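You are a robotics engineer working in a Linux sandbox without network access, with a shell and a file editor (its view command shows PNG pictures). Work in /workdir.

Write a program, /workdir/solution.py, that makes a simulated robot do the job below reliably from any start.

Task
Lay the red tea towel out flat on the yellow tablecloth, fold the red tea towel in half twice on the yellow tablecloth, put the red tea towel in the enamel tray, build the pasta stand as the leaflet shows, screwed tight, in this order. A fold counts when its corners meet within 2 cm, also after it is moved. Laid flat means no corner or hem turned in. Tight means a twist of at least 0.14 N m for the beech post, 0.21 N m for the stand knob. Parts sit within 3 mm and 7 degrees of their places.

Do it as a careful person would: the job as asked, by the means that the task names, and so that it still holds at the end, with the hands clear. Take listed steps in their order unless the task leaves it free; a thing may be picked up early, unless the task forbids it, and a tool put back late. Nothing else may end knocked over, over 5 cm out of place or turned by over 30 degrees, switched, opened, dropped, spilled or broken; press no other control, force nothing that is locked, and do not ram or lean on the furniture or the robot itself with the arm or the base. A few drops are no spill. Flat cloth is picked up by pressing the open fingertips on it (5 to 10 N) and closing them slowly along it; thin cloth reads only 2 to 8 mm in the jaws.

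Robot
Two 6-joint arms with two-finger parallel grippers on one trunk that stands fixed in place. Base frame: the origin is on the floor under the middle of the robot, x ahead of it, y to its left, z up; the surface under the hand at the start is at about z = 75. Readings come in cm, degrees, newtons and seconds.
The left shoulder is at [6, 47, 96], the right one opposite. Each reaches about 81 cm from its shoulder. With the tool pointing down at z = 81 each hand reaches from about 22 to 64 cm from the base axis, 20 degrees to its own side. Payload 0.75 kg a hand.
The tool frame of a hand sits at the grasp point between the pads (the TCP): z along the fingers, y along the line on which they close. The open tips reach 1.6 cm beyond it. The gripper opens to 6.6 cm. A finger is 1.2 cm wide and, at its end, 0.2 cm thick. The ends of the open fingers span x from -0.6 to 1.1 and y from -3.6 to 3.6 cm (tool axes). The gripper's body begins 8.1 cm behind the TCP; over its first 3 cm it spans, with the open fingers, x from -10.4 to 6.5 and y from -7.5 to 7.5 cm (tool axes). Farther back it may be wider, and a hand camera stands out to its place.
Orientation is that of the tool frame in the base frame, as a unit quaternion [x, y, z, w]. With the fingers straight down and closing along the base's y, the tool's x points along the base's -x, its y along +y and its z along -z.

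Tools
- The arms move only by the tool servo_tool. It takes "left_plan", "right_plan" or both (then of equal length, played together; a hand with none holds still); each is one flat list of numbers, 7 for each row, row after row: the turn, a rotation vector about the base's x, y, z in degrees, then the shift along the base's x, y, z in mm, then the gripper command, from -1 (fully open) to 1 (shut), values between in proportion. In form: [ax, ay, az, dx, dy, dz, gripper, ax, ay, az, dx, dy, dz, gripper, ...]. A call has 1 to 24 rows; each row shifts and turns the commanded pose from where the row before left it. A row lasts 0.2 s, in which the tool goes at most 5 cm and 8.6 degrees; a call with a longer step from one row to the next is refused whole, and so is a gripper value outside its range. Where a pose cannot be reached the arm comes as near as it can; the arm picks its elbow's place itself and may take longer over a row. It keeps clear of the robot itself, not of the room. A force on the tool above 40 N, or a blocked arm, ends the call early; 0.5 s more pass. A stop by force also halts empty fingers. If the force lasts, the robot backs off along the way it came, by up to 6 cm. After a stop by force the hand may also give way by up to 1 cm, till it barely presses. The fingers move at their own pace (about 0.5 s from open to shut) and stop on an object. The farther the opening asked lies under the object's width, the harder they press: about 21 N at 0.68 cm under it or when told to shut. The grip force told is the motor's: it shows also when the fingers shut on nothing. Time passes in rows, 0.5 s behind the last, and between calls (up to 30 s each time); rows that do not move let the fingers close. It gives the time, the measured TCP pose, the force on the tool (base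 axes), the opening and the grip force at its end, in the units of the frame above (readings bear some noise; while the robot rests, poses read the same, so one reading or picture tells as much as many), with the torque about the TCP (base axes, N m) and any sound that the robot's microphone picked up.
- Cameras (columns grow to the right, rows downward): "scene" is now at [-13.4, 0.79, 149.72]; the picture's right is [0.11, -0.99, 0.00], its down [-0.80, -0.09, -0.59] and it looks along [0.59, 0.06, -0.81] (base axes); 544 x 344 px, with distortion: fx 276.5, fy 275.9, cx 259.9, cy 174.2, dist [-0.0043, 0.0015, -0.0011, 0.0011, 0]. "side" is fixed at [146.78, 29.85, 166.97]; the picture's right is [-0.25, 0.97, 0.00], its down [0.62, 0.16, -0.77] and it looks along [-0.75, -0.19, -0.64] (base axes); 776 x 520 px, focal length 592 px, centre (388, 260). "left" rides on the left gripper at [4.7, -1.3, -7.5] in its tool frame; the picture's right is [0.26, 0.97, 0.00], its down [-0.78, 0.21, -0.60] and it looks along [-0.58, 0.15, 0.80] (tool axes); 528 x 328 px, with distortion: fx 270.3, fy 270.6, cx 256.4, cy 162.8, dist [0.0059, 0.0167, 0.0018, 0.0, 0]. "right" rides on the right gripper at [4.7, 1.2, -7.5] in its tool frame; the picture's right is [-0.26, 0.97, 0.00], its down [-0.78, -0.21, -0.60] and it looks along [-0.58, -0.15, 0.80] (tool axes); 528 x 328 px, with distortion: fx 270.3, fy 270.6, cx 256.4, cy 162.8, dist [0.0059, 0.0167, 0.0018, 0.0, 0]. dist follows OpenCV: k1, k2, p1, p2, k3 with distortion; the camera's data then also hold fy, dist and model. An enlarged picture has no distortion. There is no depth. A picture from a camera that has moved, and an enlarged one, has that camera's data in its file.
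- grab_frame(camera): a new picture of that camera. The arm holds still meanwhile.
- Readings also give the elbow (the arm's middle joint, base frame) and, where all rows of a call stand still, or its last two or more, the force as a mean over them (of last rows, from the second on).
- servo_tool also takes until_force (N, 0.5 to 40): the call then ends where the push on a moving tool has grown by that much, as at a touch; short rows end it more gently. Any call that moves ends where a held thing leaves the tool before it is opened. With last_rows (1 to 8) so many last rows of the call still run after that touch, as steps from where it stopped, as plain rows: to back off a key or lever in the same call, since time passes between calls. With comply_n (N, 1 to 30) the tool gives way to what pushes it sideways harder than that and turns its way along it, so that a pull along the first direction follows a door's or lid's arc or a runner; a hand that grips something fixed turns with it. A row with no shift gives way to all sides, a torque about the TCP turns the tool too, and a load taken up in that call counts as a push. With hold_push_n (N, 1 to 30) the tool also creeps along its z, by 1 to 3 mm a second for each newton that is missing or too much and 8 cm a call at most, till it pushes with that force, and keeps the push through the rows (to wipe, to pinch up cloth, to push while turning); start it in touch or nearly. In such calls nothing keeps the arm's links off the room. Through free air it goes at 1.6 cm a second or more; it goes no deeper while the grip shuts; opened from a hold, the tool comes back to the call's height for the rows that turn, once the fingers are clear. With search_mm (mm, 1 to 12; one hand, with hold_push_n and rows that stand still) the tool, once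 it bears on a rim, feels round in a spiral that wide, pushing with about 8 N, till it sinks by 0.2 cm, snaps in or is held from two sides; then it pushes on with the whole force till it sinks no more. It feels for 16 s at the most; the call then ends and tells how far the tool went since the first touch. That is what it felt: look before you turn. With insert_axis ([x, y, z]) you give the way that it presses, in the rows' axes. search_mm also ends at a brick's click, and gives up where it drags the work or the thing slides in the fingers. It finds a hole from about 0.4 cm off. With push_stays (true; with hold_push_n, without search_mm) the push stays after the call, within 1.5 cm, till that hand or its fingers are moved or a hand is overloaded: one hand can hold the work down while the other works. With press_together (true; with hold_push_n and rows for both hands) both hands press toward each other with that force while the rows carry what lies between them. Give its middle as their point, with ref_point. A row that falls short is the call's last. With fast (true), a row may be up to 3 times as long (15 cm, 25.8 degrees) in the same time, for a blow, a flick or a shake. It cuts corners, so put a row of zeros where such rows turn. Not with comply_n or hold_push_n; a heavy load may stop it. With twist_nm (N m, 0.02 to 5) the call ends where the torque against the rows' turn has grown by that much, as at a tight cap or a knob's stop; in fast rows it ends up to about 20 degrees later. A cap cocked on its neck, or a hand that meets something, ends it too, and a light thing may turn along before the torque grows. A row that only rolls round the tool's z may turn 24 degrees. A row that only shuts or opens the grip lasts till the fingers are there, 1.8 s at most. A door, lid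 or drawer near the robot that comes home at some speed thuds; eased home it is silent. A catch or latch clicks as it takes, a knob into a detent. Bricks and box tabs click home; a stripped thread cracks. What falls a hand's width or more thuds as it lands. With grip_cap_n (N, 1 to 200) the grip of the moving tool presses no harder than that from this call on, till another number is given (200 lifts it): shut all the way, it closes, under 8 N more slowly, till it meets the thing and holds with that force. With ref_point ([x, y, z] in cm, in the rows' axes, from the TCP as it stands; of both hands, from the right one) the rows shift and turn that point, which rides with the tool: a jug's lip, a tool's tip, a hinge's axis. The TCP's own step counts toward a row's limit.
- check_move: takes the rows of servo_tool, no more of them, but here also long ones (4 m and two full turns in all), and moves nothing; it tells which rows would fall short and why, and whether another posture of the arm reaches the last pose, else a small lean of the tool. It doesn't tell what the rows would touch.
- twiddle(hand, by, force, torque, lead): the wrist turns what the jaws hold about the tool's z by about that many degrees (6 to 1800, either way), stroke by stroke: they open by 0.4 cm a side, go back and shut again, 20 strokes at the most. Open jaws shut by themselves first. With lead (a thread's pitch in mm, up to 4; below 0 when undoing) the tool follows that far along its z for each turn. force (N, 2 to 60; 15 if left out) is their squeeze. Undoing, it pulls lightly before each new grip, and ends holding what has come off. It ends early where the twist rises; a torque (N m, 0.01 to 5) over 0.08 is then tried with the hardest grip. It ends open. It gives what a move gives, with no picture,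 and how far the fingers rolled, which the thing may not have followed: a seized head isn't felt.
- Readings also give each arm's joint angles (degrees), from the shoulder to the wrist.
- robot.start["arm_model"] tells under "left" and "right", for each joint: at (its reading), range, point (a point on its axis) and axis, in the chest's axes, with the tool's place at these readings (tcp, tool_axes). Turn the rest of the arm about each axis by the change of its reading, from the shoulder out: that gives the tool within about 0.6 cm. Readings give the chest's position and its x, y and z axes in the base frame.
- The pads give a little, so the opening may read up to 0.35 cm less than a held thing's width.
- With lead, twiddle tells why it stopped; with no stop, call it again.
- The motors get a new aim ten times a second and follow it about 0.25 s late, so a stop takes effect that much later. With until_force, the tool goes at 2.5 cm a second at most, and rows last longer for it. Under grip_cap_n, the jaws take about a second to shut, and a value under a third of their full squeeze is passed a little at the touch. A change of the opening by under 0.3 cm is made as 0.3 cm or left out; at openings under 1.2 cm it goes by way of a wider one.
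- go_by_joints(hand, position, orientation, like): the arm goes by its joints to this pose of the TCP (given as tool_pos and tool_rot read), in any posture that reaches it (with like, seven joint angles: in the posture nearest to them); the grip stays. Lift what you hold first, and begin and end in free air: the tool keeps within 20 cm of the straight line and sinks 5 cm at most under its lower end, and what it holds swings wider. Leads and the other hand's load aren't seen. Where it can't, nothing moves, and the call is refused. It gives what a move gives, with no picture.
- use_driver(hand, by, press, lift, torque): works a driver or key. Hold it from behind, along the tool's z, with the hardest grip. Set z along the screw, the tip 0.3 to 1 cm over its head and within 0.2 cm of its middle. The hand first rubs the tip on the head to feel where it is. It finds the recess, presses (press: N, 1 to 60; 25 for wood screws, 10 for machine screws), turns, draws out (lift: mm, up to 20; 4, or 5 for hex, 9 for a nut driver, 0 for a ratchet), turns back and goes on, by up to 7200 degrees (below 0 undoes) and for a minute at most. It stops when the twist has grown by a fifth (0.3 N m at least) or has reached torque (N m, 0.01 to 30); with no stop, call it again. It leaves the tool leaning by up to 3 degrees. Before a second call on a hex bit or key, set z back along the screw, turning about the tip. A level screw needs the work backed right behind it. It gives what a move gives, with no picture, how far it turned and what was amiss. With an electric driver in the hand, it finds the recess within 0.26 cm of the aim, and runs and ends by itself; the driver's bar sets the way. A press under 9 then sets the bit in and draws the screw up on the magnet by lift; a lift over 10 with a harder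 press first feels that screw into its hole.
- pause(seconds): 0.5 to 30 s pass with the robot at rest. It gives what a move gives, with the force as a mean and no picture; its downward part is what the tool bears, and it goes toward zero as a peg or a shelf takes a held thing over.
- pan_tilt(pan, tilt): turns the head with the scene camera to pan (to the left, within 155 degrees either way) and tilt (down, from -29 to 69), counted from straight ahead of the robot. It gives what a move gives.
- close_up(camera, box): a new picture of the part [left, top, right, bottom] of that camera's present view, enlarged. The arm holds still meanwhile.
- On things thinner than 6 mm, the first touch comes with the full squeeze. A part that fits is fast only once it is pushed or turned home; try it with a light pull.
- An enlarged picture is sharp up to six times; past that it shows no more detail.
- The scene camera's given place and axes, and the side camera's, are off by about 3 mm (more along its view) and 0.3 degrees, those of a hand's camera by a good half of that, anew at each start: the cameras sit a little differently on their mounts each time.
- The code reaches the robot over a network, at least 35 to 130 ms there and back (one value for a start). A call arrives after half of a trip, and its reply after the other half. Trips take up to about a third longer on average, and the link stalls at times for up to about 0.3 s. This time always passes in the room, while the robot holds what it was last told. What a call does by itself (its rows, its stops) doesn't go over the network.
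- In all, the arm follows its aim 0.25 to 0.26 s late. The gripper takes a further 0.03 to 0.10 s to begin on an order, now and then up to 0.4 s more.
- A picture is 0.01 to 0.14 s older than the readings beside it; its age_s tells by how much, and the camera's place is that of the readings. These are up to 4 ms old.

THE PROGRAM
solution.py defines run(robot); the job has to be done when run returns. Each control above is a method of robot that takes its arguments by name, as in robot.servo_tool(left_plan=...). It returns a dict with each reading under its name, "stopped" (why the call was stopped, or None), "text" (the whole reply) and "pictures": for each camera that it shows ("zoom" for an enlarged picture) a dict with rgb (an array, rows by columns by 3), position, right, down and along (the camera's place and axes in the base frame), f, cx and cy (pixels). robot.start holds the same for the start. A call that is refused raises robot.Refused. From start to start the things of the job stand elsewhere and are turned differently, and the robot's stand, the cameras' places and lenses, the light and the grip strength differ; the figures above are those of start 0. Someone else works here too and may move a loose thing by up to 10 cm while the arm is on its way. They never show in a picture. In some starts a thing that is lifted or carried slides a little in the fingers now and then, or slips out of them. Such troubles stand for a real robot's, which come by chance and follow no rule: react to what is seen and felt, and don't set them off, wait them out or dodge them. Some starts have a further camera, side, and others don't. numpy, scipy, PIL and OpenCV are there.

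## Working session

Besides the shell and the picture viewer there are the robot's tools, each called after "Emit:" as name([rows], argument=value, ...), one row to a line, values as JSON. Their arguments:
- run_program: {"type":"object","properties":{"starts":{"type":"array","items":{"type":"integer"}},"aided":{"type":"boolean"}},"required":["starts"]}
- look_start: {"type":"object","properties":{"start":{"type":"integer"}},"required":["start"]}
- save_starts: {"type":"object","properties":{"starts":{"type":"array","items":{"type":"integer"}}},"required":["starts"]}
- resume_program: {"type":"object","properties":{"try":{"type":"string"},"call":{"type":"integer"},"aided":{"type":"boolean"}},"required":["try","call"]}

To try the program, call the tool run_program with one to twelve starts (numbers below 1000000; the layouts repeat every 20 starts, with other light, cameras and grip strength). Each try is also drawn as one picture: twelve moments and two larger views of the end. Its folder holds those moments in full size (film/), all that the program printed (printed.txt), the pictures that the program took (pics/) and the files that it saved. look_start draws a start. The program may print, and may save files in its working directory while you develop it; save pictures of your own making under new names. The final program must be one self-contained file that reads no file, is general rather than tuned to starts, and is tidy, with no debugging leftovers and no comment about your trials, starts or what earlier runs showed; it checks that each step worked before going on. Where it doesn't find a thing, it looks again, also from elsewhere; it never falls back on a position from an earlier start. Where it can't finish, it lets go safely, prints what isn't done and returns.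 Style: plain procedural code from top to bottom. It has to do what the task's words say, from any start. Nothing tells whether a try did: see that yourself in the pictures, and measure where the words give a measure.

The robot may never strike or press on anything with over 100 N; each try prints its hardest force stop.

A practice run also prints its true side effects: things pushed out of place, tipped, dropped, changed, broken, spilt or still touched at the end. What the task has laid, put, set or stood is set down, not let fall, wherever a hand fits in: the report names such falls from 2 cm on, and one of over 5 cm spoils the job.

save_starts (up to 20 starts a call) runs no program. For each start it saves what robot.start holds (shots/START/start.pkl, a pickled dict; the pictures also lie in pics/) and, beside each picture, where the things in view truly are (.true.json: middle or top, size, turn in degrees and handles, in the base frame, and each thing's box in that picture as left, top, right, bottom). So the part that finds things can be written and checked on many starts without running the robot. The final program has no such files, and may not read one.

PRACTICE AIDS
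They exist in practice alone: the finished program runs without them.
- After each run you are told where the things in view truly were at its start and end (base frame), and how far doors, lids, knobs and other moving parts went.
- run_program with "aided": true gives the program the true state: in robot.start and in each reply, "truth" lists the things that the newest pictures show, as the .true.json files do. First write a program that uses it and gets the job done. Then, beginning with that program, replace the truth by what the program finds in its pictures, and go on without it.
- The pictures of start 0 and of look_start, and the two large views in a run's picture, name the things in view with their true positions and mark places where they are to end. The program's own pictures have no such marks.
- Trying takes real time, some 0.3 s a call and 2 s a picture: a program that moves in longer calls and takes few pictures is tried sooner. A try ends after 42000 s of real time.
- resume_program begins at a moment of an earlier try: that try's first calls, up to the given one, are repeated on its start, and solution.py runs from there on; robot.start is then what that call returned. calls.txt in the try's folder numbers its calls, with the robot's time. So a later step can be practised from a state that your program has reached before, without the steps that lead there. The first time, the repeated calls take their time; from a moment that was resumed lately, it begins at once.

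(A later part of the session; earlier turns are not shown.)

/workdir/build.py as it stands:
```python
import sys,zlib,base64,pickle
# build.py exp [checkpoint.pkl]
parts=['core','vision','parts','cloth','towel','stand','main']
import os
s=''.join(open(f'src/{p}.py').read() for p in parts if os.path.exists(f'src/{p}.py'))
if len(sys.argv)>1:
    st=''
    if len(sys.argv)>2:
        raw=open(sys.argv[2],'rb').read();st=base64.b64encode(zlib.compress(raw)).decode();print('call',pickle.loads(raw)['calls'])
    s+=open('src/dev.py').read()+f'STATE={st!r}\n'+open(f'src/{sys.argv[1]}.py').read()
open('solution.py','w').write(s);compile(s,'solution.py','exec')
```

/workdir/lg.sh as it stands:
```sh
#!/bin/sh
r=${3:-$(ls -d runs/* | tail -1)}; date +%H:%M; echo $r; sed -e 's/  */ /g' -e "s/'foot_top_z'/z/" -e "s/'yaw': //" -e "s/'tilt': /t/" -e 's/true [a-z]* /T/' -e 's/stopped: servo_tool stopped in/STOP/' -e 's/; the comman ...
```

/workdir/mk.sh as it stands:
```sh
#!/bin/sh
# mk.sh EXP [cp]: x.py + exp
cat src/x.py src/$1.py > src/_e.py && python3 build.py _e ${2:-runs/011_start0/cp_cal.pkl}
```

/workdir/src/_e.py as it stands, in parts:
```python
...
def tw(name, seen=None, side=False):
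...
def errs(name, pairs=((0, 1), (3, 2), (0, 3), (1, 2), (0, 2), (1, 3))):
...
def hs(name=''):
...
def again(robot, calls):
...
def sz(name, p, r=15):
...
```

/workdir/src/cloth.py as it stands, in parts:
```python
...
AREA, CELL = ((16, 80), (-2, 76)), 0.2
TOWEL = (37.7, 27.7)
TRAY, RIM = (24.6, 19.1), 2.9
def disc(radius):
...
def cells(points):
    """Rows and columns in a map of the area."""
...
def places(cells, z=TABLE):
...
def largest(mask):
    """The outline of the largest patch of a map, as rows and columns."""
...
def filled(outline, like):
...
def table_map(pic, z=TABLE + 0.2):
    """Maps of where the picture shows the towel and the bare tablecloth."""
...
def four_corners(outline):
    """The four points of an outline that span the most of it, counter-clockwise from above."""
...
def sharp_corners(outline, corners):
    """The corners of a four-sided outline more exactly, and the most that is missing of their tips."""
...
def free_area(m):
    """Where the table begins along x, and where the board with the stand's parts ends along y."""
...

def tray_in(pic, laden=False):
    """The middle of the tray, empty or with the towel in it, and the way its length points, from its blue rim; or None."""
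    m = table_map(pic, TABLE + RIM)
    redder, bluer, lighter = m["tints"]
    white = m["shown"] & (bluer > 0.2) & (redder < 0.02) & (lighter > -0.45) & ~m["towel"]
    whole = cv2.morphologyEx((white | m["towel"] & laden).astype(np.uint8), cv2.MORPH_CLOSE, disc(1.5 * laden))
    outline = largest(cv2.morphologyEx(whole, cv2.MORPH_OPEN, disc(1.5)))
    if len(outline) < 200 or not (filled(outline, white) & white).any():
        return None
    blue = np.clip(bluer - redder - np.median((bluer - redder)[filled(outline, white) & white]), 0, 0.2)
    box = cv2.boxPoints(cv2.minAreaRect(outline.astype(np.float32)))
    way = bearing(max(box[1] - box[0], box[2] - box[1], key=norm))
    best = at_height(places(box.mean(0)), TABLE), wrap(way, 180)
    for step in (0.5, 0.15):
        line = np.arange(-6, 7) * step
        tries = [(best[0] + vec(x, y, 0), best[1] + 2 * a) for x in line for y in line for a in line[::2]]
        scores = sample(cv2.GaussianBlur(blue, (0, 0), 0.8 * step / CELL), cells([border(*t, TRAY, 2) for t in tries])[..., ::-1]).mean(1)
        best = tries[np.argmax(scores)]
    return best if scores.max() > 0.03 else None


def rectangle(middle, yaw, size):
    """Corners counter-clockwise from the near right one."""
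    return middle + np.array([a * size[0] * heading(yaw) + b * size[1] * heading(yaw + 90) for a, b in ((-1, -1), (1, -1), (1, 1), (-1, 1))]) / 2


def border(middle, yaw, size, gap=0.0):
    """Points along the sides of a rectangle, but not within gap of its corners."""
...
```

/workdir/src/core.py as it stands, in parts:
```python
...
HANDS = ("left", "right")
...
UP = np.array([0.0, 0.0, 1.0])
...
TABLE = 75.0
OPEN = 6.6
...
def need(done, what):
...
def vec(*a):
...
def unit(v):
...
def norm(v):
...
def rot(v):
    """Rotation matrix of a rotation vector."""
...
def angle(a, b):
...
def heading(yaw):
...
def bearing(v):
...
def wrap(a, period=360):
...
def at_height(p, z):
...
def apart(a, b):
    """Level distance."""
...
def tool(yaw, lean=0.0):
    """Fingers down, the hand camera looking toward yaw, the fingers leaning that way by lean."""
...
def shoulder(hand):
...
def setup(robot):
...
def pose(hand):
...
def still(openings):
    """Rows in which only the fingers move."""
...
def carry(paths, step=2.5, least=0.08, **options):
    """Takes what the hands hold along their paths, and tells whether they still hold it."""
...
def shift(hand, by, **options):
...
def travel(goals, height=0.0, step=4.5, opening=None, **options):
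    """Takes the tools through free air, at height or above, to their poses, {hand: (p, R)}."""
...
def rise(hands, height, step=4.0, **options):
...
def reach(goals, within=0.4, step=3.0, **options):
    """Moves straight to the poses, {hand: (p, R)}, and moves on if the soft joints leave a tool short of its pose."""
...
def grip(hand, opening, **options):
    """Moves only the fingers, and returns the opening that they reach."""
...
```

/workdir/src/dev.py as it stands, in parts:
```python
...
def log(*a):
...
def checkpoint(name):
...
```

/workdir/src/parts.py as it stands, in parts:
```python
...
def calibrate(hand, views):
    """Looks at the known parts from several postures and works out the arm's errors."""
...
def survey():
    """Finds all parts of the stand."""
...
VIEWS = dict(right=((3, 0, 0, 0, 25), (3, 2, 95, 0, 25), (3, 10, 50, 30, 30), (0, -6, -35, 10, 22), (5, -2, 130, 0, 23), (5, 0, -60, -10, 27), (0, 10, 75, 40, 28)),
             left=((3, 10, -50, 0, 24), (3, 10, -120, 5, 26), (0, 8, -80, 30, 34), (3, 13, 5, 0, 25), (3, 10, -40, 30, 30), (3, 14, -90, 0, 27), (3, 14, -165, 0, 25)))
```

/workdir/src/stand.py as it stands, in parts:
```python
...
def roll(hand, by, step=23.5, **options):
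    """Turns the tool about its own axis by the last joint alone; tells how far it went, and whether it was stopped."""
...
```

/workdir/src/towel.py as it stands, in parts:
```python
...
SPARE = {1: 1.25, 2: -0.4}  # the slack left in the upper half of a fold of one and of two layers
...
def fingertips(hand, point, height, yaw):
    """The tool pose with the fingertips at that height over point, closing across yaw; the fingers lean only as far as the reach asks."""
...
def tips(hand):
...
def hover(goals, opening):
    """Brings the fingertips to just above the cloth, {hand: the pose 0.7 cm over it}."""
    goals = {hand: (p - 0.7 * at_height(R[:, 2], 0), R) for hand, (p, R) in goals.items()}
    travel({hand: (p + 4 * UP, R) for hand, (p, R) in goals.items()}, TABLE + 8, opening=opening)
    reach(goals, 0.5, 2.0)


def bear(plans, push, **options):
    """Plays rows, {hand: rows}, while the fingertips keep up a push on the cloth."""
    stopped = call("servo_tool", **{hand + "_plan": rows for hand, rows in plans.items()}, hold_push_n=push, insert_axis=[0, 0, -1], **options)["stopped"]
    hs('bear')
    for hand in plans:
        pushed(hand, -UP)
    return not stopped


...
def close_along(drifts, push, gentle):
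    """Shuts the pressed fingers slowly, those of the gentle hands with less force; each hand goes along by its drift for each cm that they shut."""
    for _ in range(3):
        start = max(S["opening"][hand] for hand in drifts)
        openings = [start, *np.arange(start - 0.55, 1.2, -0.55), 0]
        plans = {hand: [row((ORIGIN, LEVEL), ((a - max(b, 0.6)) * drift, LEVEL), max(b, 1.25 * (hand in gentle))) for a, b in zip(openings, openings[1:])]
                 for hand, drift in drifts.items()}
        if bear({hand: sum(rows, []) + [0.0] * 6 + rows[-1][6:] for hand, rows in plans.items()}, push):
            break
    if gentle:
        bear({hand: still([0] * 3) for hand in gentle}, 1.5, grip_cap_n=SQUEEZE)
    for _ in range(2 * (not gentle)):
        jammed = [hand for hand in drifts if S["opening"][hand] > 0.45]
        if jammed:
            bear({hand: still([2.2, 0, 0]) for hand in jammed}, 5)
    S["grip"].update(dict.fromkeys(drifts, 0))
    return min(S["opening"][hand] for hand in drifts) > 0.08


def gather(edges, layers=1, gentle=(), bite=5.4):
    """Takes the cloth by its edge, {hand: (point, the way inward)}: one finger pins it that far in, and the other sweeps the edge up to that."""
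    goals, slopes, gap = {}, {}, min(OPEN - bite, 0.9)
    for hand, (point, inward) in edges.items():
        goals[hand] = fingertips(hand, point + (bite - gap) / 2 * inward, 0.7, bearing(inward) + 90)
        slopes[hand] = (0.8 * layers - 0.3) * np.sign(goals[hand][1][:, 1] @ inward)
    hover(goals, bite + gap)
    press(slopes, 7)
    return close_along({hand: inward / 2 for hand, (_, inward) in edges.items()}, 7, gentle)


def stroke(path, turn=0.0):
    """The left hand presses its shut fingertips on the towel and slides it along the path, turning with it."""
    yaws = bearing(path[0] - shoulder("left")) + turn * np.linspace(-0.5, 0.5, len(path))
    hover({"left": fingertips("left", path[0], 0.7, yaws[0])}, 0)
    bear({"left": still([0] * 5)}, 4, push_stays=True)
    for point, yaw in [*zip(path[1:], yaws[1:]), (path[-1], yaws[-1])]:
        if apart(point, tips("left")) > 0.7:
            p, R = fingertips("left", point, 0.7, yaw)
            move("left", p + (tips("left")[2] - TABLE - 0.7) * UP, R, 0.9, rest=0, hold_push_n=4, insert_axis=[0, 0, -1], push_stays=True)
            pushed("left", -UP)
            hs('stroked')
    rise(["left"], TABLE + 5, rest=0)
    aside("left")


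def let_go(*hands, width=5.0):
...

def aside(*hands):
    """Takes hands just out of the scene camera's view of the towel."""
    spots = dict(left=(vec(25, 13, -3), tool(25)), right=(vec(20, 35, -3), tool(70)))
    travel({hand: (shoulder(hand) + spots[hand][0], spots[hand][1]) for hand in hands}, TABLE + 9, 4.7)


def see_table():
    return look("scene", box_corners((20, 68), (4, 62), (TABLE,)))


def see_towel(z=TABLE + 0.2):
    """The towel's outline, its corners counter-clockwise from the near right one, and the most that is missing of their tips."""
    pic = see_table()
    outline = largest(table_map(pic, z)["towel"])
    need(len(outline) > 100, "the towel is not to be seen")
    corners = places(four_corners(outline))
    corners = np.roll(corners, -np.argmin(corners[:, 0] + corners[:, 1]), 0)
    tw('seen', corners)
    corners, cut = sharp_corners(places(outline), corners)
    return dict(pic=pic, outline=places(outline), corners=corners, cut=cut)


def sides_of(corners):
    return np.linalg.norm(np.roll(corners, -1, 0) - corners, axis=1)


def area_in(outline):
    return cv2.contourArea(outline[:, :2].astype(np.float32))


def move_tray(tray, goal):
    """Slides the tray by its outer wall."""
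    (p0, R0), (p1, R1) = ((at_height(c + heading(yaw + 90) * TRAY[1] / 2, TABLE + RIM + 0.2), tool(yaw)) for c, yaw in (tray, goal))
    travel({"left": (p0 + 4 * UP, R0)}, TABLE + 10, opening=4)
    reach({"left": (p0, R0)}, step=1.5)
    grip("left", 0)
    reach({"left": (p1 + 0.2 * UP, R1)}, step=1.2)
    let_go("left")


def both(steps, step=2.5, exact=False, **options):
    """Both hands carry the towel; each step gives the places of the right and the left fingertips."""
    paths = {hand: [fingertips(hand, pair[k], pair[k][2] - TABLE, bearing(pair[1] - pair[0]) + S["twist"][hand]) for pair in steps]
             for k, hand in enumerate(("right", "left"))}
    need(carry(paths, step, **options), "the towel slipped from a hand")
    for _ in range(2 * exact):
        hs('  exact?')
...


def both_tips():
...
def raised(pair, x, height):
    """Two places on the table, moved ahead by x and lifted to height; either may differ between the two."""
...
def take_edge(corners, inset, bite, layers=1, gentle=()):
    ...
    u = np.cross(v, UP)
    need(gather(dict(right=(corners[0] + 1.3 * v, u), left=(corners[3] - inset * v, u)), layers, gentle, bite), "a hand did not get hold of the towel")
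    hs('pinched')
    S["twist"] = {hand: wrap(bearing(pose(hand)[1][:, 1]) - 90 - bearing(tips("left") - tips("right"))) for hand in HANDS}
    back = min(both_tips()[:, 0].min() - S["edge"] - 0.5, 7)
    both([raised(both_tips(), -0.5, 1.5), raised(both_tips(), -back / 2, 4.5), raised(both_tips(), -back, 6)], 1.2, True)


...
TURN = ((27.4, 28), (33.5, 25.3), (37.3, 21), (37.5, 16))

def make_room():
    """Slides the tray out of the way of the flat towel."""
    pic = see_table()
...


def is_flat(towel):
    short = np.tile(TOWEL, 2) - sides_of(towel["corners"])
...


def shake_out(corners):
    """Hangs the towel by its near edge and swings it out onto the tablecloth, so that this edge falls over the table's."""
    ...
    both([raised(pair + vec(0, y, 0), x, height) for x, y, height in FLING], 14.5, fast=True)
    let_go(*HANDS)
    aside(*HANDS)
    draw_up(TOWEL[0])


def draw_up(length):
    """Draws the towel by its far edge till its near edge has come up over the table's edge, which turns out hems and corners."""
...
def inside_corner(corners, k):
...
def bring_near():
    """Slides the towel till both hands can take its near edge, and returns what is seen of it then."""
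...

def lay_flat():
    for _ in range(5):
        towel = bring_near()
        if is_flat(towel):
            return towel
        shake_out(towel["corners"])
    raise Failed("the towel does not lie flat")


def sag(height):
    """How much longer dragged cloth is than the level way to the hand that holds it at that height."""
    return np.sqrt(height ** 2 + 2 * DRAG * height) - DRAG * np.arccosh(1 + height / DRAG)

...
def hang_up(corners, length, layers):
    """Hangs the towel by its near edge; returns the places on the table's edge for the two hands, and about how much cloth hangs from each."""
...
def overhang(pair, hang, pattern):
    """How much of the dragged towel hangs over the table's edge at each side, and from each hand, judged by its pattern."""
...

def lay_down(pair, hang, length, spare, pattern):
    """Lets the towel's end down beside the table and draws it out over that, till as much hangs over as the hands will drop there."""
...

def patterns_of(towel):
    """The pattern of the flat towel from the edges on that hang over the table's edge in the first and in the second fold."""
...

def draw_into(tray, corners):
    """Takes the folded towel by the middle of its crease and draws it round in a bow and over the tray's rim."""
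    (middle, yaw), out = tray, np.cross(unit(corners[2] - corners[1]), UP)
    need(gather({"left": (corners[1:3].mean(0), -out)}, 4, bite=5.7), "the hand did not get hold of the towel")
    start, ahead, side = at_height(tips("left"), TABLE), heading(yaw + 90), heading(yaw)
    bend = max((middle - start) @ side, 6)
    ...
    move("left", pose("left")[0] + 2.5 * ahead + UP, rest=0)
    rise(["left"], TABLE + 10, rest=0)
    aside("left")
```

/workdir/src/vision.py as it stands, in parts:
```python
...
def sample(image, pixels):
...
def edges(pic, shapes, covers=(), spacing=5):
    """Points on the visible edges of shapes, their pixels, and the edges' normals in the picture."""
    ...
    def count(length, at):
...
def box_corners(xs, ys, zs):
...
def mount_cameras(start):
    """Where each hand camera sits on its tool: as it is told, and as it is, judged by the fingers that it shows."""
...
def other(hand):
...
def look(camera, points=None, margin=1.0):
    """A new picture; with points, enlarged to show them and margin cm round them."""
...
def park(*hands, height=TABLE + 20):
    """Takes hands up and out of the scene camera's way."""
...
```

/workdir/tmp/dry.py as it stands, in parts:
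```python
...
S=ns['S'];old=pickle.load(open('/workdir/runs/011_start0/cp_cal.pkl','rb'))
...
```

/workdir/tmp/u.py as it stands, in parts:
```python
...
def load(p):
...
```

```bash
cd /workdir && cp src/towel.py tmp/towel_072.py && python3 - <<'E'
s=open('src/towel.py').read()
def rep(a,b,n=1):
    global s
    assert s.count(a)>=1,a
    s=s.replace(a,b)
def cut(a,b,new):
    global s
    i=s.index(a); j=s.index(b,i) if b else len(s)
    s=s[:i]+new+s[j:]
rep('''    reach(goals, 0.5, 2.0)

''','''    reach(goals, 0.5, 2.0)
    now, before = table_map(see_table()), S["towel"].astype(np.uint8)
    changed = now["towel"] & (cv2.dilate(before, disc(0.6)) == 0) | now["bare"] & (cv2.erode(before, disc(0.6)) > 0)
    log('changed', changed.sum() * CELL ** 2)
    need(changed.sum() * CELL ** 2 < 15, "the towel has been moved")

''')
rep('''"""Brings the fingertips to just above the cloth, {hand: the pose 0.7 cm over it}."""''','''"""Brings the fingertips to just above the towel, {hand: the pose 0.7 cm over it}, and makes sure that it still lies as last seen."""''')
rep('''    for _ in range(2 * (not gentle)):
        jammed = [hand for hand in drifts if S["opening"][hand] > 0.45]
        if jammed:
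            bear({hand: still([2.2, 0, 0]) for hand in jammed}, 5)
    S["grip"].update(dict.fromkeys(drifts, 0))
    return min(S["opening"][hand] for hand in drifts) > 0.08
''','''    S["grip"].update(dict.fromkeys(drifts, 0))


def unjam():
    """Cloth that stands crosswise keeps the jaws from gripping; it falls in line when they open a little and shut again."""
    for _ in range(2):
        jammed = [hand for hand in HANDS if S["opening"][hand] > 0.45 + angle(pose(hand)[1][:, 2], -UP) / 120]
        if jammed:
            bear({hand: still([2.2, 0]) for hand in jammed}, 5)
''')
rep('''    return close_along({hand: inward / 2 for hand, (_, inward) in edges.items()}, 7, gentle)
''','''    close_along({hand: inward / 2 for hand, (_, inward) in edges.items()}, 7, gentle)
    need(min(S["opening"][hand] for hand in edges) > 0.08, "a hand did not get hold of the towel")
''')
rep('''    need(gather(dict(right=(corners[0] + 1.3 * v, u), left=(corners[3] - inset * v, u)), layers, gentle, bite), "a hand did not get hold of the towel")
''','''    gather(dict(right=(corners[0] + 1.3 * v, u), left=(corners[3] - inset * v, u)), layers, gentle, bite)
    if not gentle:
        unjam()
''')
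cut('def aside(','def sides_of(','''def aside(*hands):
    """Takes hands just out of the scene camera's view of the towel."""
    spots = dict(left=(vec(25, 13, -3), tool(25)), right=(vec(20, 35, -3), tool(70)))
    goals = {hand: (shoulder(hand) + p, R) for hand, (p, R) in spots.items() if hand in hands and norm(shoulder(hand) + p - pose(hand)[0]) > 3}
    if goals:
        travel(goals, TABLE + 9, 4.7)


def let_down():
    """Lays down what the hands may still hold of the towel, trailing it back from over the table, and takes them aside."""
    holding = [hand for hand in HANDS if S["grip"][hand] == 0 and S["opening"][hand] > 0.08]
    if any(tips(hand)[2] > TABLE + 4.5 for hand in holding):
        aside(*(hand for hand in HANDS if hand not in holding))
        inward = S["board"] + 13 - np.mean([tips(hand)[1] for hand in holding])
        carry({hand: [fingertips(hand, vec(S["edge"] + x, tips(hand)[1] + inward, 0), height, 90) for x, height in ((6, 33), (24, 28), (16, 12), (5, 3))]
               for hand in holding}, 4)
    if holding:
        let_go(*holding)
    aside(*HANDS)


def see_table():
    return look("scene", box_corners((20, 68), (4, 62), (TABLE,)))


def see_towel():
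    """The towel's outline, its corners counter-clockwise from the near right one, and the most that is missing of their tips."""
    let_down()
    pic = see_table()
    S["towel"] = table_map(pic)["towel"]
    outline = largest(S["towel"])
    need(len(outline) > 100, "the towel is not to be seen")
    corners = places(four_corners(outline))
    corners, cut = sharp_corners(places(outline), np.roll(corners, -np.argmin(corners[:, 0] + corners[:, 1]), 0))
    tw('seen', corners)
    return dict(pic=pic, outline=places(outline), corners=corners, cut=cut)


def see_tray(laden=False):
    let_down()
    tray = tray_in(see_table(), laden)
    if not tray:
        park()
        tray = tray_in(look("scene"), laden)
    log('tray', tray)
    need(tray, "the tray is not to be seen")
    return tray


''')
cut('def move_tray(','def both(','''def same_place(tray, other, within):
    return apart(tray[0], other[0]) < within and abs(wrap(tray[1] - other[1], 180)) < 5 * within


def move_tray(goal, laden=False):
    """Slides the tray by its outer wall to the goal, and returns where it stood."""
    tray = see_tray(laden)
    if not same_place(tray, goal, 2):
        (p0, R0), (p1, R1) = ((at_height(c + heading(yaw + 90) * TRAY[1] / 2, TABLE + RIM + 0.2), tool(yaw)) for c, yaw in (tray, goal))
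        travel({"left": (p0 + 4 * UP, R0)}, TABLE + 10, opening=4)
        need(same_place(tray_in(see_table(), laden) or tray, tray, 1.5), "the tray has been moved")
        reach({"left": (p0, R0)}, step=1.5)
        S.setdefault("home", tray)
        grip("left", 0)
        reach({"left": (p1 + 0.2 * UP, R1)}, step=1.2)
        let_go("left", width=4)
        need(same_place(see_tray(laden), goal, 2), "the tray did not come along")


''')
rep('''"""Slides the tray by its outer wall to the goal, and returns where it stood."""''','''"""Slides the tray by its outer wall to the goal, and notes where it first stood."""''')
cut('def make_room(','def is_flat(','')
rep('''    let_go(*HANDS)
    aside(*HANDS)
    draw_up(TOWEL[0])''','''    let_go(*HANDS)
    attempt(draw_up, TOWEL[0])''')
cut('def lay_flat(','def sag(','''def lay_flat():
    towel = bring_near()
    if not is_flat(towel):
        shake_out(towel["corners"])
        towel = bring_near()
        sz('flat', vec(44, 28, 75), 22)
        need(is_flat(towel), "the towel does not lie flat")
    checkpoint('flat')
    return towel


''')
cut('def lay_down(','def patterns_of(','''def lay_down(pair, hang, wanted, pattern):
    """Lets the towel's end down beside the table and draws it out over that, till as much hangs over as wanted."""
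    both([raised(pair, -2.1, hang + 2.5), raised(pair, -2.1, hang - 9)], 1.5, True)
    height = 0.6 * (hang.mean() - 17.5)
    run = hang - wanted - 2 - sag(height)
    both([raised(pair, share * run, np.maximum(np.sqrt(1 - share ** 2) * (hang - 10), height)) for share in (0.25, 0.5, 0.75, 0.9, 1)], 1.5, True)
    seen = [overhang(pair, hang, pattern)]
    while len(seen) < 3 and seen[-1][0].max() > min(wanted, seen[-1][0].min()) + 0.6:
        over, hang = seen[-1]
        both([both_tips() + np.outer(np.minimum(over - min(wanted, over.min()), 5), heading(0))], 1.0, True)
        seen.append(overhang(pair, hang, pattern))
    over, hang = seen[-1]
    need(0 < over.min() and over.max() < wanted + 2 and np.ptp(hang) < 4, "the towel trails askew")
    return over, np.mean([hang for _, hang in seen], 0)


def lay_over(pair, top, crease, spare):
    """Comes back over the lower half and lets the edge fall over the table's."""
    way = [(back * top, height * top) for back, height in ((-0.3, 0.75), (0.2, 0.75), (0.5, 0.56), (0.72, 0.36))] + [(top - 1.9, 2.6), (top - spare, 2.4)]
    both([raised(pair, np.maximum(crease - back, -2.3), height) for back, height in way], 1.5, True)
    hs('over'); see_table(); tw('over')
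    let_go(*HANDS, width=3.5)
    rise(HANDS, TABLE + 10, rest=0)


def measures(towel, *size):
    """The corners of the towel, which has to have that length and width."""
    log('sides', sides_of(towel["corners"]), towel["cut"], area_in(towel["outline"]) / np.prod(size)); errs('now')
    need(abs(sides_of(towel["corners"]) - np.tile(size, 2)).max() < 2.5, "the towel does not lie evenly")
    return towel["corners"]


def fold(length, width, layers, pattern):
    """Folds the towel in half, with the crease at its far side."""
    pair, hang = hang_up(measures(bring_near(), length, width), length, layers)
    over, hang = lay_down(pair, hang, 0.14 * length, pattern)
    lay_over(pair, hang - length / 2, length / 2 - over, SPARE[layers])
    attempt(draw_up, length / 2)
    sz('fold', vec(34, 26, 75), 16)
    measures(see_towel(), length / 2, width)
    checkpoint('fold%d' % layers)


def turn_round():
    """Drags the once folded towel round by the left end of its crease, till its right side faces the robot."""
    corners = measures(see_towel(), TOWEL[0] / 2, TOWEL[1])
    stroke([inside_corner(corners, 2), *(vec(S["edge"] + x, S["board"] + y, TABLE) for x, y in TURN)], -60)


''')
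rep('''def draw_into(tray, corners):''','''def draw_into_tray():''')
rep('''    (middle, yaw), out = tray, np.cross(unit(corners[2] - corners[1]), UP)
    need(gather({"left": (corners[1:3].mean(0), -out)}, 4, bite=5.7), "the hand did not get hold of the towel")
''','''    corners = measures(see_towel(), TOWEL[1] / 2, TOWEL[0] / 2)
    (middle, yaw), out = see_tray(), np.cross(unit(corners[2] - corners[1]), UP)
    gather({"left": (corners[1:3].mean(0), -out)}, 4, bite=5.7)
''')
rep('''    rise(["left"], TABLE + 10, rest=0)
    aside("left")
''','''    rise(["left"], TABLE + 10, rest=0)
    middle, yaw = see_tray(True)
    outline = places(largest(table_map(see_table(), TABLE + 1)["towel"]))
    tw('in'); errs('in'); sz('in', middle, 13); log(abs((outline - middle) @ rot(yaw * UP)).max(0))
    need(len(outline) and (abs((outline - middle) @ rot(yaw * UP))[:, :2] < vec(*TRAY) / 2 + 1).all(), "the towel is not in the tray")


def fold_and_stow():
    first, second = patterns_of(attempt(lay_flat, tries=4))
    attempt(fold, *TOWEL, 1, first)
    attempt(turn_round)
    attempt(fold, TOWEL[1], TOWEL[0] / 2, 2, second)
    attempt(draw_into_tray)


def tidy_towel():
    """Slides the tray aside to make room for the towel's steps, and back after them."""
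    let_down()
    S["edge"], S["board"] = free_area(table_map(see_table(), TABLE))
    log('edge', S["edge"], S["board"])
    attempt(move_tray, (vec(S["edge"] + 24, S["board"] + TOWEL[1] + 11 + TRAY[1] / 2, TABLE), 0))
    try:
        attempt(fold_and_stow, tries=2)
    finally:
        if "home" in S:
            attempt(move_tray, S["home"], True)
    checkpoint('towel')
''')
open('src/towel.py','w').write(s)
open('src/main.py','w').write('''

# ---------------------------------------------------------------- the job

def get_ready():
    """Finds the stand's parts, and learns from looking at them where each arm truly is."""
    mount_cameras(S["robot"].start)
    survey()
    for hand in HANDS:
        calibrate(hand, VIEWS[hand])
        log(hand, S['errors'][hand])
        park(hand)
    checkpoint('cal')


def give_up():
    """Sets down what the hands hold, and takes them clear."""
    for hand in HANDS:
        try:
            if S["grip"][hand] < S["opening"][hand] - 0.08 and tips(hand)[2] > TABLE + 2:
                shift(hand, (TABLE + 2 - tips(hand)[2]) * UP, until_force=12)
            let_go(hand, width=OPEN)
            park(hand, height=min(pose(hand)[0][2] + 6, TABLE + 40))
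        except (Failed, S["robot"].Refused) as problem:
            print(f"The {hand} hand stays where it is: {problem}.")


def run(robot):
    setup(robot)
    undone = ["laying the towel flat, folding it twice and putting it in the tray", "building the pasta stand"]
    try:
        get_ready()
        for step in (tidy_towel, build_stand):
            step()
            undone.pop(0)
        print("The folded towel is in the tray and the pasta stand is built.")
    except (Failed, robot.Refused) as problem:
        log('FAILED', problem); checkpoint('failed')
        give_up()
        print(f"Stopped, because {problem}. Not done: {'; '.join(undone)}.")
''')
open('src/t1.py','w').write('''
def build_stand(): pass
_attempt = attempt
def attempt(step, *a, tries=3):
    return _attempt(step, *a, tries=1 if step is fold_and_stow else 2 if step is lay_flat else tries)
''')
E
cat tmp/dry.py; grep -n "def mount_cameras" -A25 src/vision.py
```

```text
# dry run of solution.py against a kinematic stand-in (reach check only)
import sys,pickle,numpy as np,os
os.chdir('/tmp');ns={};exec(compile(open('/workdir/solution.py').read(),'s','exec'),ns)
st=pickle.load(open('/workdir/shots/0/start.pkl','rb'))
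class R: start=st
ns['setup'](R);ns['mount_cameras'](st)
S=ns['S'];old=pickle.load(open('/workdir/runs/011_start0/cp_cal.pkl','rb'))
for k in ('errors','mount','parts'): S[k]=old[k]
VERB=1
def follow_(ways,openings=None,rest=1,free=True,**o):
    S['grip'].update(openings or {})
    for h,w in ways.items():
        w=np.array([S['q'][h],*w]);S['q'][h]=w[-1];S['aim'][h]=ns['forward'](h,w[-1])[1]
        if len(w)>4 and VERB:print(sys._getframe(2).f_code.co_name,h,len(w),'maxstep',abs(np.diff(w,axis=0)).max().round(0),'lo',w.min(0).round(0),'hi',w.max(0).round(0),ns['tips'](h).round(1))
    return dict(stopped=None)
ns['follow']=follow_
for k in ('log','hs','sz','sv','tp','checkpoint','text','text2','bias'): ns[k]=lambda *a,**k:None
ns['look']=lambda *a,**k:dict(S['lens']['scene'])
for k in ('spot','see_held','gauge','spot_stand','seated'): ns[k]=lambda *a,**k:True
ns['fit_stand']=lambda *a,**k:(ns['foot'](),ns['stand_yaw'](),1)
def see_rods_():
    c=-np.ones(8);c[S['filled']]=1
    if 'right' not in S['held']: c[:]=np.where(c>0,1,0.01)
    return c,np.zeros(8)
ns['see_rods']=see_rods_
ns['building_site']=lambda:np.array([43,20.5,75.])
ns['call']=lambda *a,**k:dict(stopped=None)
def roll_(hand,by,*a,**k):
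    S['q'][hand]=S['q'][hand]-np.r_[np.zeros(5),by];assert abs(S['q'][hand][5])<175,S['q'];print('roll',round(by),S['q'][hand][5].round());return by,'twist_nm' in k
ns['roll']=roll_
def wind_(hand,j): S['q'][hand]=np.r_[S['q'][hand][:5],j]
ns['wind_to']=wind_
def grip_(hand,o,**k):
    who=sys._getframe(1)
    if who.f_code.co_name=='regrip' and o==0: S['opening'][hand]=ns['WIDTH'][who.f_locals['name']]-.15
    else: S['opening'][hand]=ns['WIDTH'][ns['kind_of'](S['held'][hand][0])]-.15 if hand in S['held'] and o==0 else max(o,3)
    return S['opening'][hand]
ns['grip']=grip_
globals().update(ns)
269:def mount_cameras(start):
270-    """Where each hand camera sits on its tool: as it is told, and as it is, judged by the fingers that it shows."""
271-    for hand in HANDS:
272-        pic = prepared(start["pictures"][hand])
273-        p, R, _ = forward(hand, S["q"][hand])
274-        told = R.T @ (pic["eye"] - p), R.T @ pic["axes"]
275-        S["mount"][hand] = dict(told=told, eye=told[0], axes=told[1], tries=[])
276-        S["lens"][hand] = pic
277-    S["lens"]["scene"] = prepared(start["pictures"]["scene"])
278-
279-
280-def check_mount(hand, pic):
281-    """Corrects the camera's place on the tool by where the open fingers lie in its picture."""
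282-    mount = S["mount"][hand]
283-    view = dict(pic, eye=mount["told"][0], axes=mount["axes"], covers=())
284-    off, _, share, _ = fit([view], finger_edges(S["opening"][hand]), ORIGIN, LEVEL, (0.3, 0.3, 0.3, 0, 0, 0), 0.7)
285-    if share > 0.75:
286-        mount["tries"].append(mount["told"][0] - off)
287-        mount["eye"] = np.median(mount["tries"], 0)
288-
289-
290-def aimed(camera, picture):
291-    """A picture with its camera where that really is, and with the hands that may hide things in it."""
292-    pic = prepared(picture)
293-    if camera == "scene":
294-        pic["covers"] = hand_bodies("left") + hand_bodies("right")
```

```bash
cd /workdir && python3 - <<'E'
s=open('src/cloth.py').read()
i=s.index('def tray_in('); j=s.index('def rectangle(')
s=s[:i]+'''def rim_near(blue, outline):
    """How well the tray's rim fits the blue places round that outline, and the tray's middle and the way its length points."""
    box = cv2.boxPoints(cv2.minAreaRect(outline.astype(np.float32)))
    best = at_height(places(box.mean(0)), TABLE), wrap(bearing(max(box[1] - box[0], box[2] - box[1], key=norm)), 180)
    for step in (0.5, 0.15):
        line = np.arange(-6, 7) * step
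        tries = [(best[0] + vec(x, y, 0), best[1] + 2 * a) for x in line for y in line for a in line[::2]]
        scores = sample(cv2.GaussianBlur(blue, (0, 0), 0.8 * step / CELL), cells([border(*t, TRAY, 2) for t in tries])[..., ::-1]).mean(1)
        best = tries[np.argmax(scores)]
    return scores.max(), best


def tray_in(pic):
    """The middle of the tray, empty or with the towel in it, and the way its length points; or None."""
    m = table_map(pic, TABLE + RIM)
    redder, bluer, lighter = m["tints"]
    white = m["shown"] & (bluer > 0.2) & (redder < 0.02) & (lighter > -0.45) & ~m["towel"]
    found = [(0.03, None)]
    for dish in (white.astype(np.uint8), cv2.morphologyEx((white | m["towel"]).astype(np.uint8), cv2.MORPH_CLOSE, disc(1.5))):
        outline = largest(cv2.morphologyEx(dish, cv2.MORPH_OPEN, disc(1.5)))
        if len(outline) > 200 and (filled(outline, white) & white).sum() > 60 / CELL ** 2:
            blue = bluer - redder - np.median((bluer - redder)[filled(outline, white) & white])
            found.append(rim_near(np.clip(blue, 0, 0.2) * ~m["towel"], outline))
    log('rim', [round(float(f[0]), 3) for f in found])
    return max(found, key=lambda f: f[0])[1]


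'''+s[j:]
open('src/cloth.py','w').write(s)
s=open('src/towel.py').read()
for a,b in (('def see_tray(laden=False)','def see_tray()'),(', laden=False',''),('see_tray(laden)','see_tray()'),(', laden)',')'),('see_tray(True)','see_tray()'),('S["home"], True','S["home"]'),('''    rise(["left"], TABLE + 5, rest=0)
    aside("left")
''','''    rise(["left"], TABLE + 5, rest=0)
''')):
    assert a in s,a
    s=s.replace(a,b)
open('src/towel.py','w').write(s)
E
grep -n laden src/*.py | grep -v _e.py
cat > tmp/tt.py <<'E'
import pickle,sys,json,numpy as np,time
sys.path.insert(0,'/workdir/tmp'); import u
np.set_printoptions(precision=2,suppress=True)
ns=u.lib('core','vision','parts','cloth'); ns['log']=lambda *a:print(*a,end=' '); S=pickle.load(open('/workdir/runs/065_start0/cp_turned.pkl','rb')); ns['S'].update(S)
for r,f in (('071','0187'),('071','0181'),('071','0159'),('071','0175'),('072','0171'),('072','0179'),('072','0125')):
    p=pickle.load(open(f'/workdir/runs/{r}_start0/pic_{f}_scene.pkl','rb')); t=time.time(); print(f,ns['tray_in'](p),round(time.time()-t,1))
E
python3 tmp/tt.py
cat > tmp/d3.py <<'E'
exec(open('/workdir/tmp/dry.py').read())
VERB=int(sys.argv[1]) if len(sys.argv)>1 else 0
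seq=[(27,15,60,16,60,37,27,36),(22,14,54,14,54,42,22,42),(25.5,14.5,63,14.5,63,42.2,25.5,42.2),(25.5,14.5,63,14.5,63,42.2,25.5,42.2),(22,14,35,14,35,42,22,42),(25,14,44,14,44,42,25,42),(25,14,44,14,44,42,25,42),
     (25.5,15,53,15,53,34,25.5,34),(22,13,31,13,31,32,22,32),(24.5,13,38.5,13,38.5,32,24.5,32)]; n=[0]
def pts(a): return np.c_[np.reshape(a,(-1,2)),np.full(len(a)//2,75.)]
def see_():
    ns['let_down']()
    c=pts(seq[min(n[0],len(seq)-1)]); n[0]+=1; print('see',c[:,:2].ravel()); return dict(pic=None,outline=np.vstack([np.linspace(a,b,40) for a,b in zip(c,np.roll(c,-1,0))]),corners=c,cut=0.2)
def close_(d,p,*a):
    for h in d:
        pp,RR=ns['pose'](h); ns['move'](h,pp+5.7*d[h]-0.6*ns['UP'],RR); S['opening'][h]=.3; S['grip'][h]=0
no=lambda *a,**k:0
Z=np.zeros((320,390),bool); S['towel']=Z; tray=[(np.array([40,48.,75]),10)]
_mt=ns['move_tray']; _lg=ns['let_go']
def lg(*h,**k):
    f=sys._getframe(1)
    if f.f_code.co_name=='move_tray': tray[0]=f.f_locals['goal']
    _lg(*h,**k)
T=Z.copy(); T[140:160,290:320]=1
ns.update(tw=no,see_towel=see_,errs=no,press=no,bear=no,close_along=close_,see_table=no,free_area=lambda m:(22.3,11.6),table_map=lambda p,z=0:dict(towel=T if z else Z,bare=Z),tray_in=lambda p:tray[0],let_go=lg,
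  spread=lambda m:m-2.6,stripes=no,place_in=lambda p,q,g:np.array([g,g]),trailing=lambda l:np.array([l-3.2]*2),get_ready=lambda:ns['park'](),build_stand=no)
ns['setup']=no
ns['run'](R)
for hs_ in (['left'],['right'],['left','right']):
    ns['travel']({h:ns['fingertips'](h,np.array([25,14+25*(h=='left'),75.]),35,90) for h in hs_})
    for h in hs_: S['grip'][h]=0; S['opening'][h]=.3
    ns['let_down'](); print('let down',hs_)
E
./mk.sh t1; python3 tmp/d3.py
```

```text
rim [0.03, 0.019, 0.127] 0187 (array([46.8, 59.2, 75. ]), np.float64(-0.6)) 0.6
rim [0.03, 0.109] 0181 (array([46.74, 59.27, 75.  ]), np.float64(-0.6730422019958496)) 0.3
rim [0.03, 0.142, 0.14] 0159 (array([46.7 , 59.25, 75.  ]), np.float64(0.0)) 0.6
rim [0.03, 0.116, 0.056] 0175 (array([46.65, 59.3 , 75.  ]), np.float64(-0.6)) 0.6
rim [0.03, 0.067, 0.125] 0171 (array([46.51, 59.43, 75.  ]), np.float64(-0.5906707644462585)) 0.6
rim [0.03, 0.022, 0.161] 0179 (array([39.51, 48.7 , 75.  ]), np.float64(15.15407657623291)) 0.6
rim [0.03, 0.056, 0.046] 0125 (array([37.4 , 63.55, 75.  ]), np.float64(-89.2)) 0.6
call 52
see [27. 15. 60. 16. 60. 37. 27. 36.]
see [22. 14. 54. 14. 54. 42. 22. 42.]
see [25.5 14.5 63.  14.5 63.  42.2 25.5 42.2]
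see [25.5 14.5 63.  14.5 63.  42.2 25.5 42.2]
see [22. 14. 35. 14. 35. 42. 22. 42.]
see [25. 14. 44. 14. 44. 42. 25. 42.]
see [25. 14. 44. 14. 44. 42. 25. 42.]
see [25.5 15.  53.  15.  53.  34.  25.5 34. ]
see [22. 13. 31. 13. 31. 32. 22. 32.]
see [24.5 13.  38.5 13.  38.5 32.  24.5 32. ]
see [24.5 13.  38.5 13.  38.5 32.  24.5 32. ]
The folded towel is in the tray and the pasta stand is built.
let down ['left']Traceback (most recent call last):
  File "/workdir/tmp/d3.py", line 27, in <module>
    ns['let_down'](); print('let down',hs_)
    ~~~~~~~~~~~~~~^^
  File "s", line 1266, in let_down
  File "s", line 279, in carry
  File "s", line 272, in lines
Failed: the right arm does not reach [45.0, 23.0, 104.0]
```

```bash
cd /workdir && python3 - <<'E'
s=open('src/towel.py').read()
def rep(a,b):
    global s
    assert s.count(a)==1,a
    s=s.replace(a,b)
i=s.index('    now, before = table_map'); j=s.index('\n\ndef bear(')
s=s[:i]+'    need(not vacated(S["towel"]), "the towel has been moved")\n'+s[j:]
rep('''    S["towel"] = table_map(pic)["towel"]
    outline = largest(S["towel"])
''','''    outline = largest(table_map(pic)["towel"])
    S["towel"] = places(outline)
''')
rep('''need(same_place(tray_in(see_table()) or tray, tray, 1.5), "the tray has been moved")''','''need(not vacated(rectangle(tray[0] + RIM * UP, tray[1], TRAY)), "the tray has been moved")''')
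rep('''def see_towel():''','''def vacated(outline):
    """Whether bare tablecloth now shows within the outline of a thing."""
    bare = table_map(see_table(), outline[0, 2])["bare"]
    inside = cv2.erode(filled(cells(outline), bare).astype(np.uint8), disc(0.6))
    log('vacated', inside[bare].sum() * CELL ** 2)
    return inside[bare].sum() * CELL ** 2 > 12


def see_towel():''')
s=s.replace('inside = cv2.erode','within = cv2.erode').replace('inside[bare]','within[bare]')
rep('S["board"] + 13 - np.mean([tips(hand)[1] for hand in holding])','max(S["board"] + 9 - np.mean([tips(hand)[1] for hand in holding]), 0)')
rep('((6, 33), (24, 28), (16, 12), (5, 3))','((6, 33), (18, 26), (13, 12), (5, 3))')
open('src/towel.py','w').write(s)
s=open('src/cloth.py').read(); s=s.replace('found = [(0.03, None)]','found = [(0.05, None)]'); open('src/cloth.py','w').write(s)
E
./mk.sh t1; sed -i "s/S\['towel'\]=Z;/S['towel']=pts((1,2,3,4,5,9));/" tmp/d3.py; python3 tmp/d3.py | tail -4
cat > tmp/tt.py <<'E'
import pickle,sys,json,numpy as np,time
sys.path.insert(0,'/workdir/tmp'); import u
np.set_printoptions(precision=2,suppress=True)
ns=u.lib('core','vision','parts','cloth','towel'); ns['log']=lambda *a:print(*a,end=' '); S=pickle.load(open('/workdir/runs/065_start0/cp_turned.pkl','rb')); ns['S'].update(S)
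L=lambda r,f:pickle.load(open(f'/workdir/runs/{r}_start0/pic_{f}_scene.pkl','rb'))
for r,f,c in (('072','0125',(40.25,59.5)),('072','0137',(40.25,59.5)),('071','0175',(46.7,59.3)),('071','0178',(46.7,59.3)),('071','0175',(46.7,57.8)),('071','0175',(45.2,59.3))):
    ns['see_table']=lambda:L(r,f); print(ns['vacated'](ns['rectangle'](np.array([*c,77.9]),0,ns['TRAY'])))
for k in range(10):
    st=pickle.load(open(f'/workdir/shots/{k}/start.pkl','rb')); p=ns['prepared'](st['pictures']['scene']); ns['see_table']=lambda:p
    t=ns['tray_in'](p); ns['vacated'](ns['places'](ns['largest'](ns['table_map'](p)['towel'])))
    if t: ns['vacated'](ns['rectangle'](t[0]+[0,0,2.9],t[1],ns['TRAY']))
    print(k,t)
E
python3 tmp/tt.py
```

```text
call 52
The folded towel is in the tray and the pasta stand is built.
let down ['left']
let down ['right']
let down ['left', 'right']
vacated 0.0 False
vacated 0.0 False
vacated 0.0 False
vacated 0.0 False
vacated 0.0 False
vacated 0.56 False
rim [0.05, 0.047, 0.011] vacated 0.0 0 None
rim [0.05, 0.05, 0.05] vacated 0.0 1 None
rim [0.05, 0.05, 0.05] vacated 0.0 2 None
rim [0.05, 0.01, 0.01] vacated 0.0 3 None
rim [0.05, 0.03, 0.014] vacated 0.0 4 None
rim [0.05, 0.009, 0.009] vacated 0.0 5 None
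rim [0.05, 0.027, 0.028] vacated 0.0 6 None
rim [0.05, 0.03, 0.03] vacated 0.0 7 None
rim [0.05, 0.07, 0.069] vacated 0.0 vacated 0.0 8 (array([39.14, 52.33, 75.  ]), np.float64(8.646110916137696))
rim [0.05, 0.031, 0.032] vacated 0.0 9 None
```

```bash
cd /workdir && sed -i 's/found = \[(0.05, None)\]/found = [(0.04, None)]/' src/cloth.py && sed -i 's/tray = tray_in(look("scene"))/tray = tray_in(look("scene", box_corners((20, 75), (25, 76), (TABLE,))))/' src/towel.py
./mk.sh t1
```

```text
call 52
```

Emit:
run_program(starts=[1], aided=true)

```text
start 1: the program ran to its end; ended at 253 s after 146 calls; force stops 0; side effects: none; picture: runs/073_start1/film.png
truly, at the start (base frame, cm): red tea towel middle [44.4, 25.1, 75.9], its own corners [[26.8, 29.2, 75.1], [27.8, 15.8, 75.1], [62.3, 22.8, 75.1], [57.6, 36.5, 75.1]], 52% lying open; yellow tablecloth top [58.6, 16.1, 75.0], turned -90.0 degrees; towel tray top [38.9, 52.2, 75.4], turned -88.0 degrees; marble foot middle [50.1, 3.1, 77.6], turned -90.0 degrees; walnut hub middle [34.6, 5.1, 77.0], turned -90.0 degrees; brass washer middle [49.1, -12.9, 76.9], turned -90.0 degrees; drying rod middle [36.1, -2.4, 77.1], turned -90.0 degrees; drying rod middle [36.1, -6.2, 77.1], turned -90.0 degrees; drying rod middle [36.1, -10.0, 77.1], turned -90.0 degrees; drying rod middle [36.1, -13.8, 77.1], turned -90.0 degrees; drying rod middle [36.1, -17.6, 77.1], turned -90.0 degrees; drying rod middle [36.1, -21.4, 77.1], turned -90.0 degrees; drying rod middle [36.1, -25.2, 77.1], turned -90.0 degrees; drying rod middle [36.1, -29.0, 77.1], turned -90.0 degrees; beech post middle [55.6, -17.8, 77.7], turned 0.0 degrees; stand knob middle [49.1, -20.9, 77.4], turned -90.0 degrees
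truly, at the end (base frame, cm): red tea towel middle [30.1, 23.0, 75.9], its own corners [[19.5, 39.5, 70.1], [40.6, 25.7, 75.1], [33.0, 10.2, 76.1], [44.9, 20.3, 75.1]], 38% lying open; yellow tablecloth top [58.6, 16.1, 75.0], turned -90.0 degrees; towel tray top [38.5, 51.5, 75.4], turned -88.0 degrees; marble foot middle [50.1, 3.1, 77.6], turned -90.0 degrees; walnut hub middle [34.6, 5.1, 77.0], turned -90.0 degrees; brass washer middle [49.1, -12.9, 76.9], turned -90.0 degrees; drying rod middle [36.1, -2.4, 77.1], turned -90.0 degrees; drying rod middle [36.1, -6.2, 77.1], turned -90.0 degrees; drying rod middle [36.1, -10.0, 77.1], turned -90.0 degrees; drying rod middle [36.1, -13.8, 77.1], turned -90.0 degrees; drying rod middle [36.1, -17.6, 77.1], turned -90.0 degrees; drying rod middle [36.1, -21.4, 77.1], turned -90.0 degrees; drying rod middle [36.1, -25.2, 77.1], turned -90.0 degrees; drying rod middle [36.1, -29.0, 77.1], turned -90.0 degrees; beech post middle [55.6, -17.8, 77.7], turned 0.0 degrees; stand knob middle [49.1, -20.9, 77.4], turned -90.0 degrees
Trying again: the towel slipped from a hand.
Stopped, because the towel does not lie flat. Not done: laying the towel flat, folding it twice and putting it in the tray; building the pasta stand.
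```

```bash
cd /workdir && ./lg.sh 'exact\|stroked\| bear\| rim\|drawn left\|hang left' 170; cat $(ls -d runs/* | tail -1)/printed.txt | tail -5
```

```text
21:32
runs/073_start1
36#26 left [-0.21 -0.26 -0.55 0.78 -0.86 1.95 -0.29 0.16 -0.14 0.7 0. -0.23 0.05 0.13]
84#45 right [0.21 0.55 -0.54 -0.87 -3.26 -0.43 -1.04 0.01 0.15 -0.12 -0.1 -0.26 -0.07 0.1]
92#46 checkpoint cal
95#48 edge 22.5 11.5
95#49 tray (array([38.93, 52.06, 75.]), np.float64(2.0454206466674805))
98#51 vacated 0.0
107#57 tray (array([46.7 , 58.75, 75.]), np.float64(0.0))
107#58 seen 28.2 16.1 75.1 | 62.7 23.1 75.1 | 58.0 36.8 75.1 | 27.2 29.4 75.1 | open 0.52 top 78.7 seen (28.1 15.6) (64.6 21.3) (58.5 35.8) (26.8 32.3)
107#58 flat? [0.71 11.88 5.86 10.95] 0.53 0.5
115#62 vacated 10.92
120#65 pinched left [31.5 30.7 75.2] t-0.13 o1.22 F[-4.8 1.1 3.8] right [31.7 17.2 75.2] t0.05 o0.1 F[-9.9 -12.9 9.7]
124#66 AGAIN the towel slipped from a hand
136#71 seen 34.8 32.1 77.6 | 41.7 24.4 75.1 | 30.1 39.4 76.8 | 25.1 33.5 75.1 | open 0.22 top 81.8 seen (34.2 19.8) (42.0 32.7) (31.2 39.8) (25.4 29.8)
141#74 vacated 0.32
151#80 seen 30.9 25.9 77.8 | 34.8 16.1 75.1 | 30.0 34.5 76.6 | 21.0 31.8 74.2 | open 0.24 top 80.4 seen (25.3 14.2) (38.2 24.0) (34.5 32.0) (21.2 26.3)
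151#80 flat? [21.47 18.84 23.25 14.93] 1.41 0.21
158#85 vacated 0.0
167#90 pinched left [25.9 26.2 75.] t-0.16 o0.22 F[-1.6 0.6 4.2] right [28.6 17.3 75.6] t0.17 o1.74 F[-6.8 -10.2 8.8]
177#94 spread left [26.3 23.7 112.3] t0.07 o0.22 F[3.2 -4.6 4.3] right [26.6 14.9 113.] t-15.16 o0.21 F[0.2 0. -3.9]
178#95 spread left [26.4 24.7 112.3] t-0.02 o0.22 F[3.7 -4.3 3.9] right [26.6 14.9 113.] t-15.16 o0.21 F[1. -1.5 -3.6]
178#96 spread left [26.3 25.8 112.3] t-0.04 o0.22 F[3.2 -3. 4.7] right [26.6 14.9 113.] t-15.16 o0.21 F[0.2 -0.3 -4.3]
179#97 spread left [26.3 26.8 112.4] t-0.14 o0.22 F[2.7 -4. 3.] right [26.6 14.9 113.] t-15.16 o0.21 F[-0.7 -0.7 -3.4]
180#98 spread left [26.3 27.9 112.4] t-0.06 o0.22 F[3.6 -3.9 3.4] right [26.6 14.9 113.] t-15.16 o0.21 F[0.8 -0.7 -3.1]
181#99 spread left [26.2 28.8 112.4] t-0.17 o0.22 F[3.3 -2.9 3.3] right [26.6 14.9 113.] t-15.16 o0.21 F[0.5 -0.7 -4.2]
182#100 spread left [26.1 29.8 112.5] t-0.25 o0.22 F[2.5 -3. 3.3] right [26.6 14.9 113.] t-15.16 o0.21 F[-0.3 -0.3 -3.6]
183#101 spread left [26. 30.8 112.6] t-0.22 o0.22 F[3.8 -3.7 2.2] right [26.6 14.9 113.] t-15.16 o0.21 F[0.1 -0.3 -3.]
184#102 spread left [26. 31.7 112.6] t-0.35 o0.22 F[3.6 -2.9 3.2] right [26.6 14.9 113.] t-15.16 o0.21 F[-0.8 0.6 -3.5]
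185#103 spread left [25.9 32.8 112.7] t-0.40 o0.22 F[3. -1.9 2.7] right [26.6 14.9 113.] t-15.17 o0.21 F[0.5 0. -3.3]
186#104 spread left [25.8 33.8 112.6] t0.20 o0.22 F[2.2 -3.1 1.9] right [26.6 14.9 113.] t-15.21 o0.21 F[0. -1.1 -3.1]
187#105 spread left [25.8 34.8 112.7] t0.18 o0.22 F[4.1 -2.8 4.4] right [26.6 14.9 113.] t-15.21 o0.21 F[0.6 1.4 -4.]
190#107 hang 28.3 20.6 97.1 | 27.7 8.7 107.9 | 26.7 19.9 88.7 | 25.2 39.4 106.0 | open 0.15 top 114.7 
199#111 seen 40.6 24.1 75.1 | 27.5 7.5 76.1 | 45.3 20.4 75.1 | 20.6 41.0 71.3 | open 0.42 top 79.1 seen (21.8 12.2) (27.6 6.6) (45.6 22.6) (22.2 37.0)
204#114 vacated 0.0
215#120 seen 40.6 24.1 75.1 | 27.5 7.5 76.1 | 45.3 20.4 75.1 | 20.6 41.0 71.3 | open 0.42 top 79.1 seen (21.8 12.2) (27.6 6.6) (45.6 22.6) (22.2 37.0)
221#123 vacated 0.0
231#129 seen 41.0 25.9 75.1 | 33.4 10.4 76.1 | 45.3 20.6 75.1 | 19.9 39.8 70.1 | open 0.38 top 79.9 seen (25.0 14.8) (33.5 9.9) (45.4 22.8) (21.8 36.0)
231#131 flat? [27.9 10.09 10.66 6.26] 9.0 0.3
231#132 tray (array([46.7 , 58.75, 75.]), np.float64(0.0))
234#134 vacated 0.0
244#142 tray (array([38.55, 51.32, 75.]), np.float64(2.045405387878418))
244#142 FAILED the towel does not lie flat
244#142 checkpoint failed
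Trying again: the towel slipped from a hand.
Stopped, because the towel does not lie flat. Not done: laying the towel flat, folding it twice and putting it in the tray; building the pasta stand.
```

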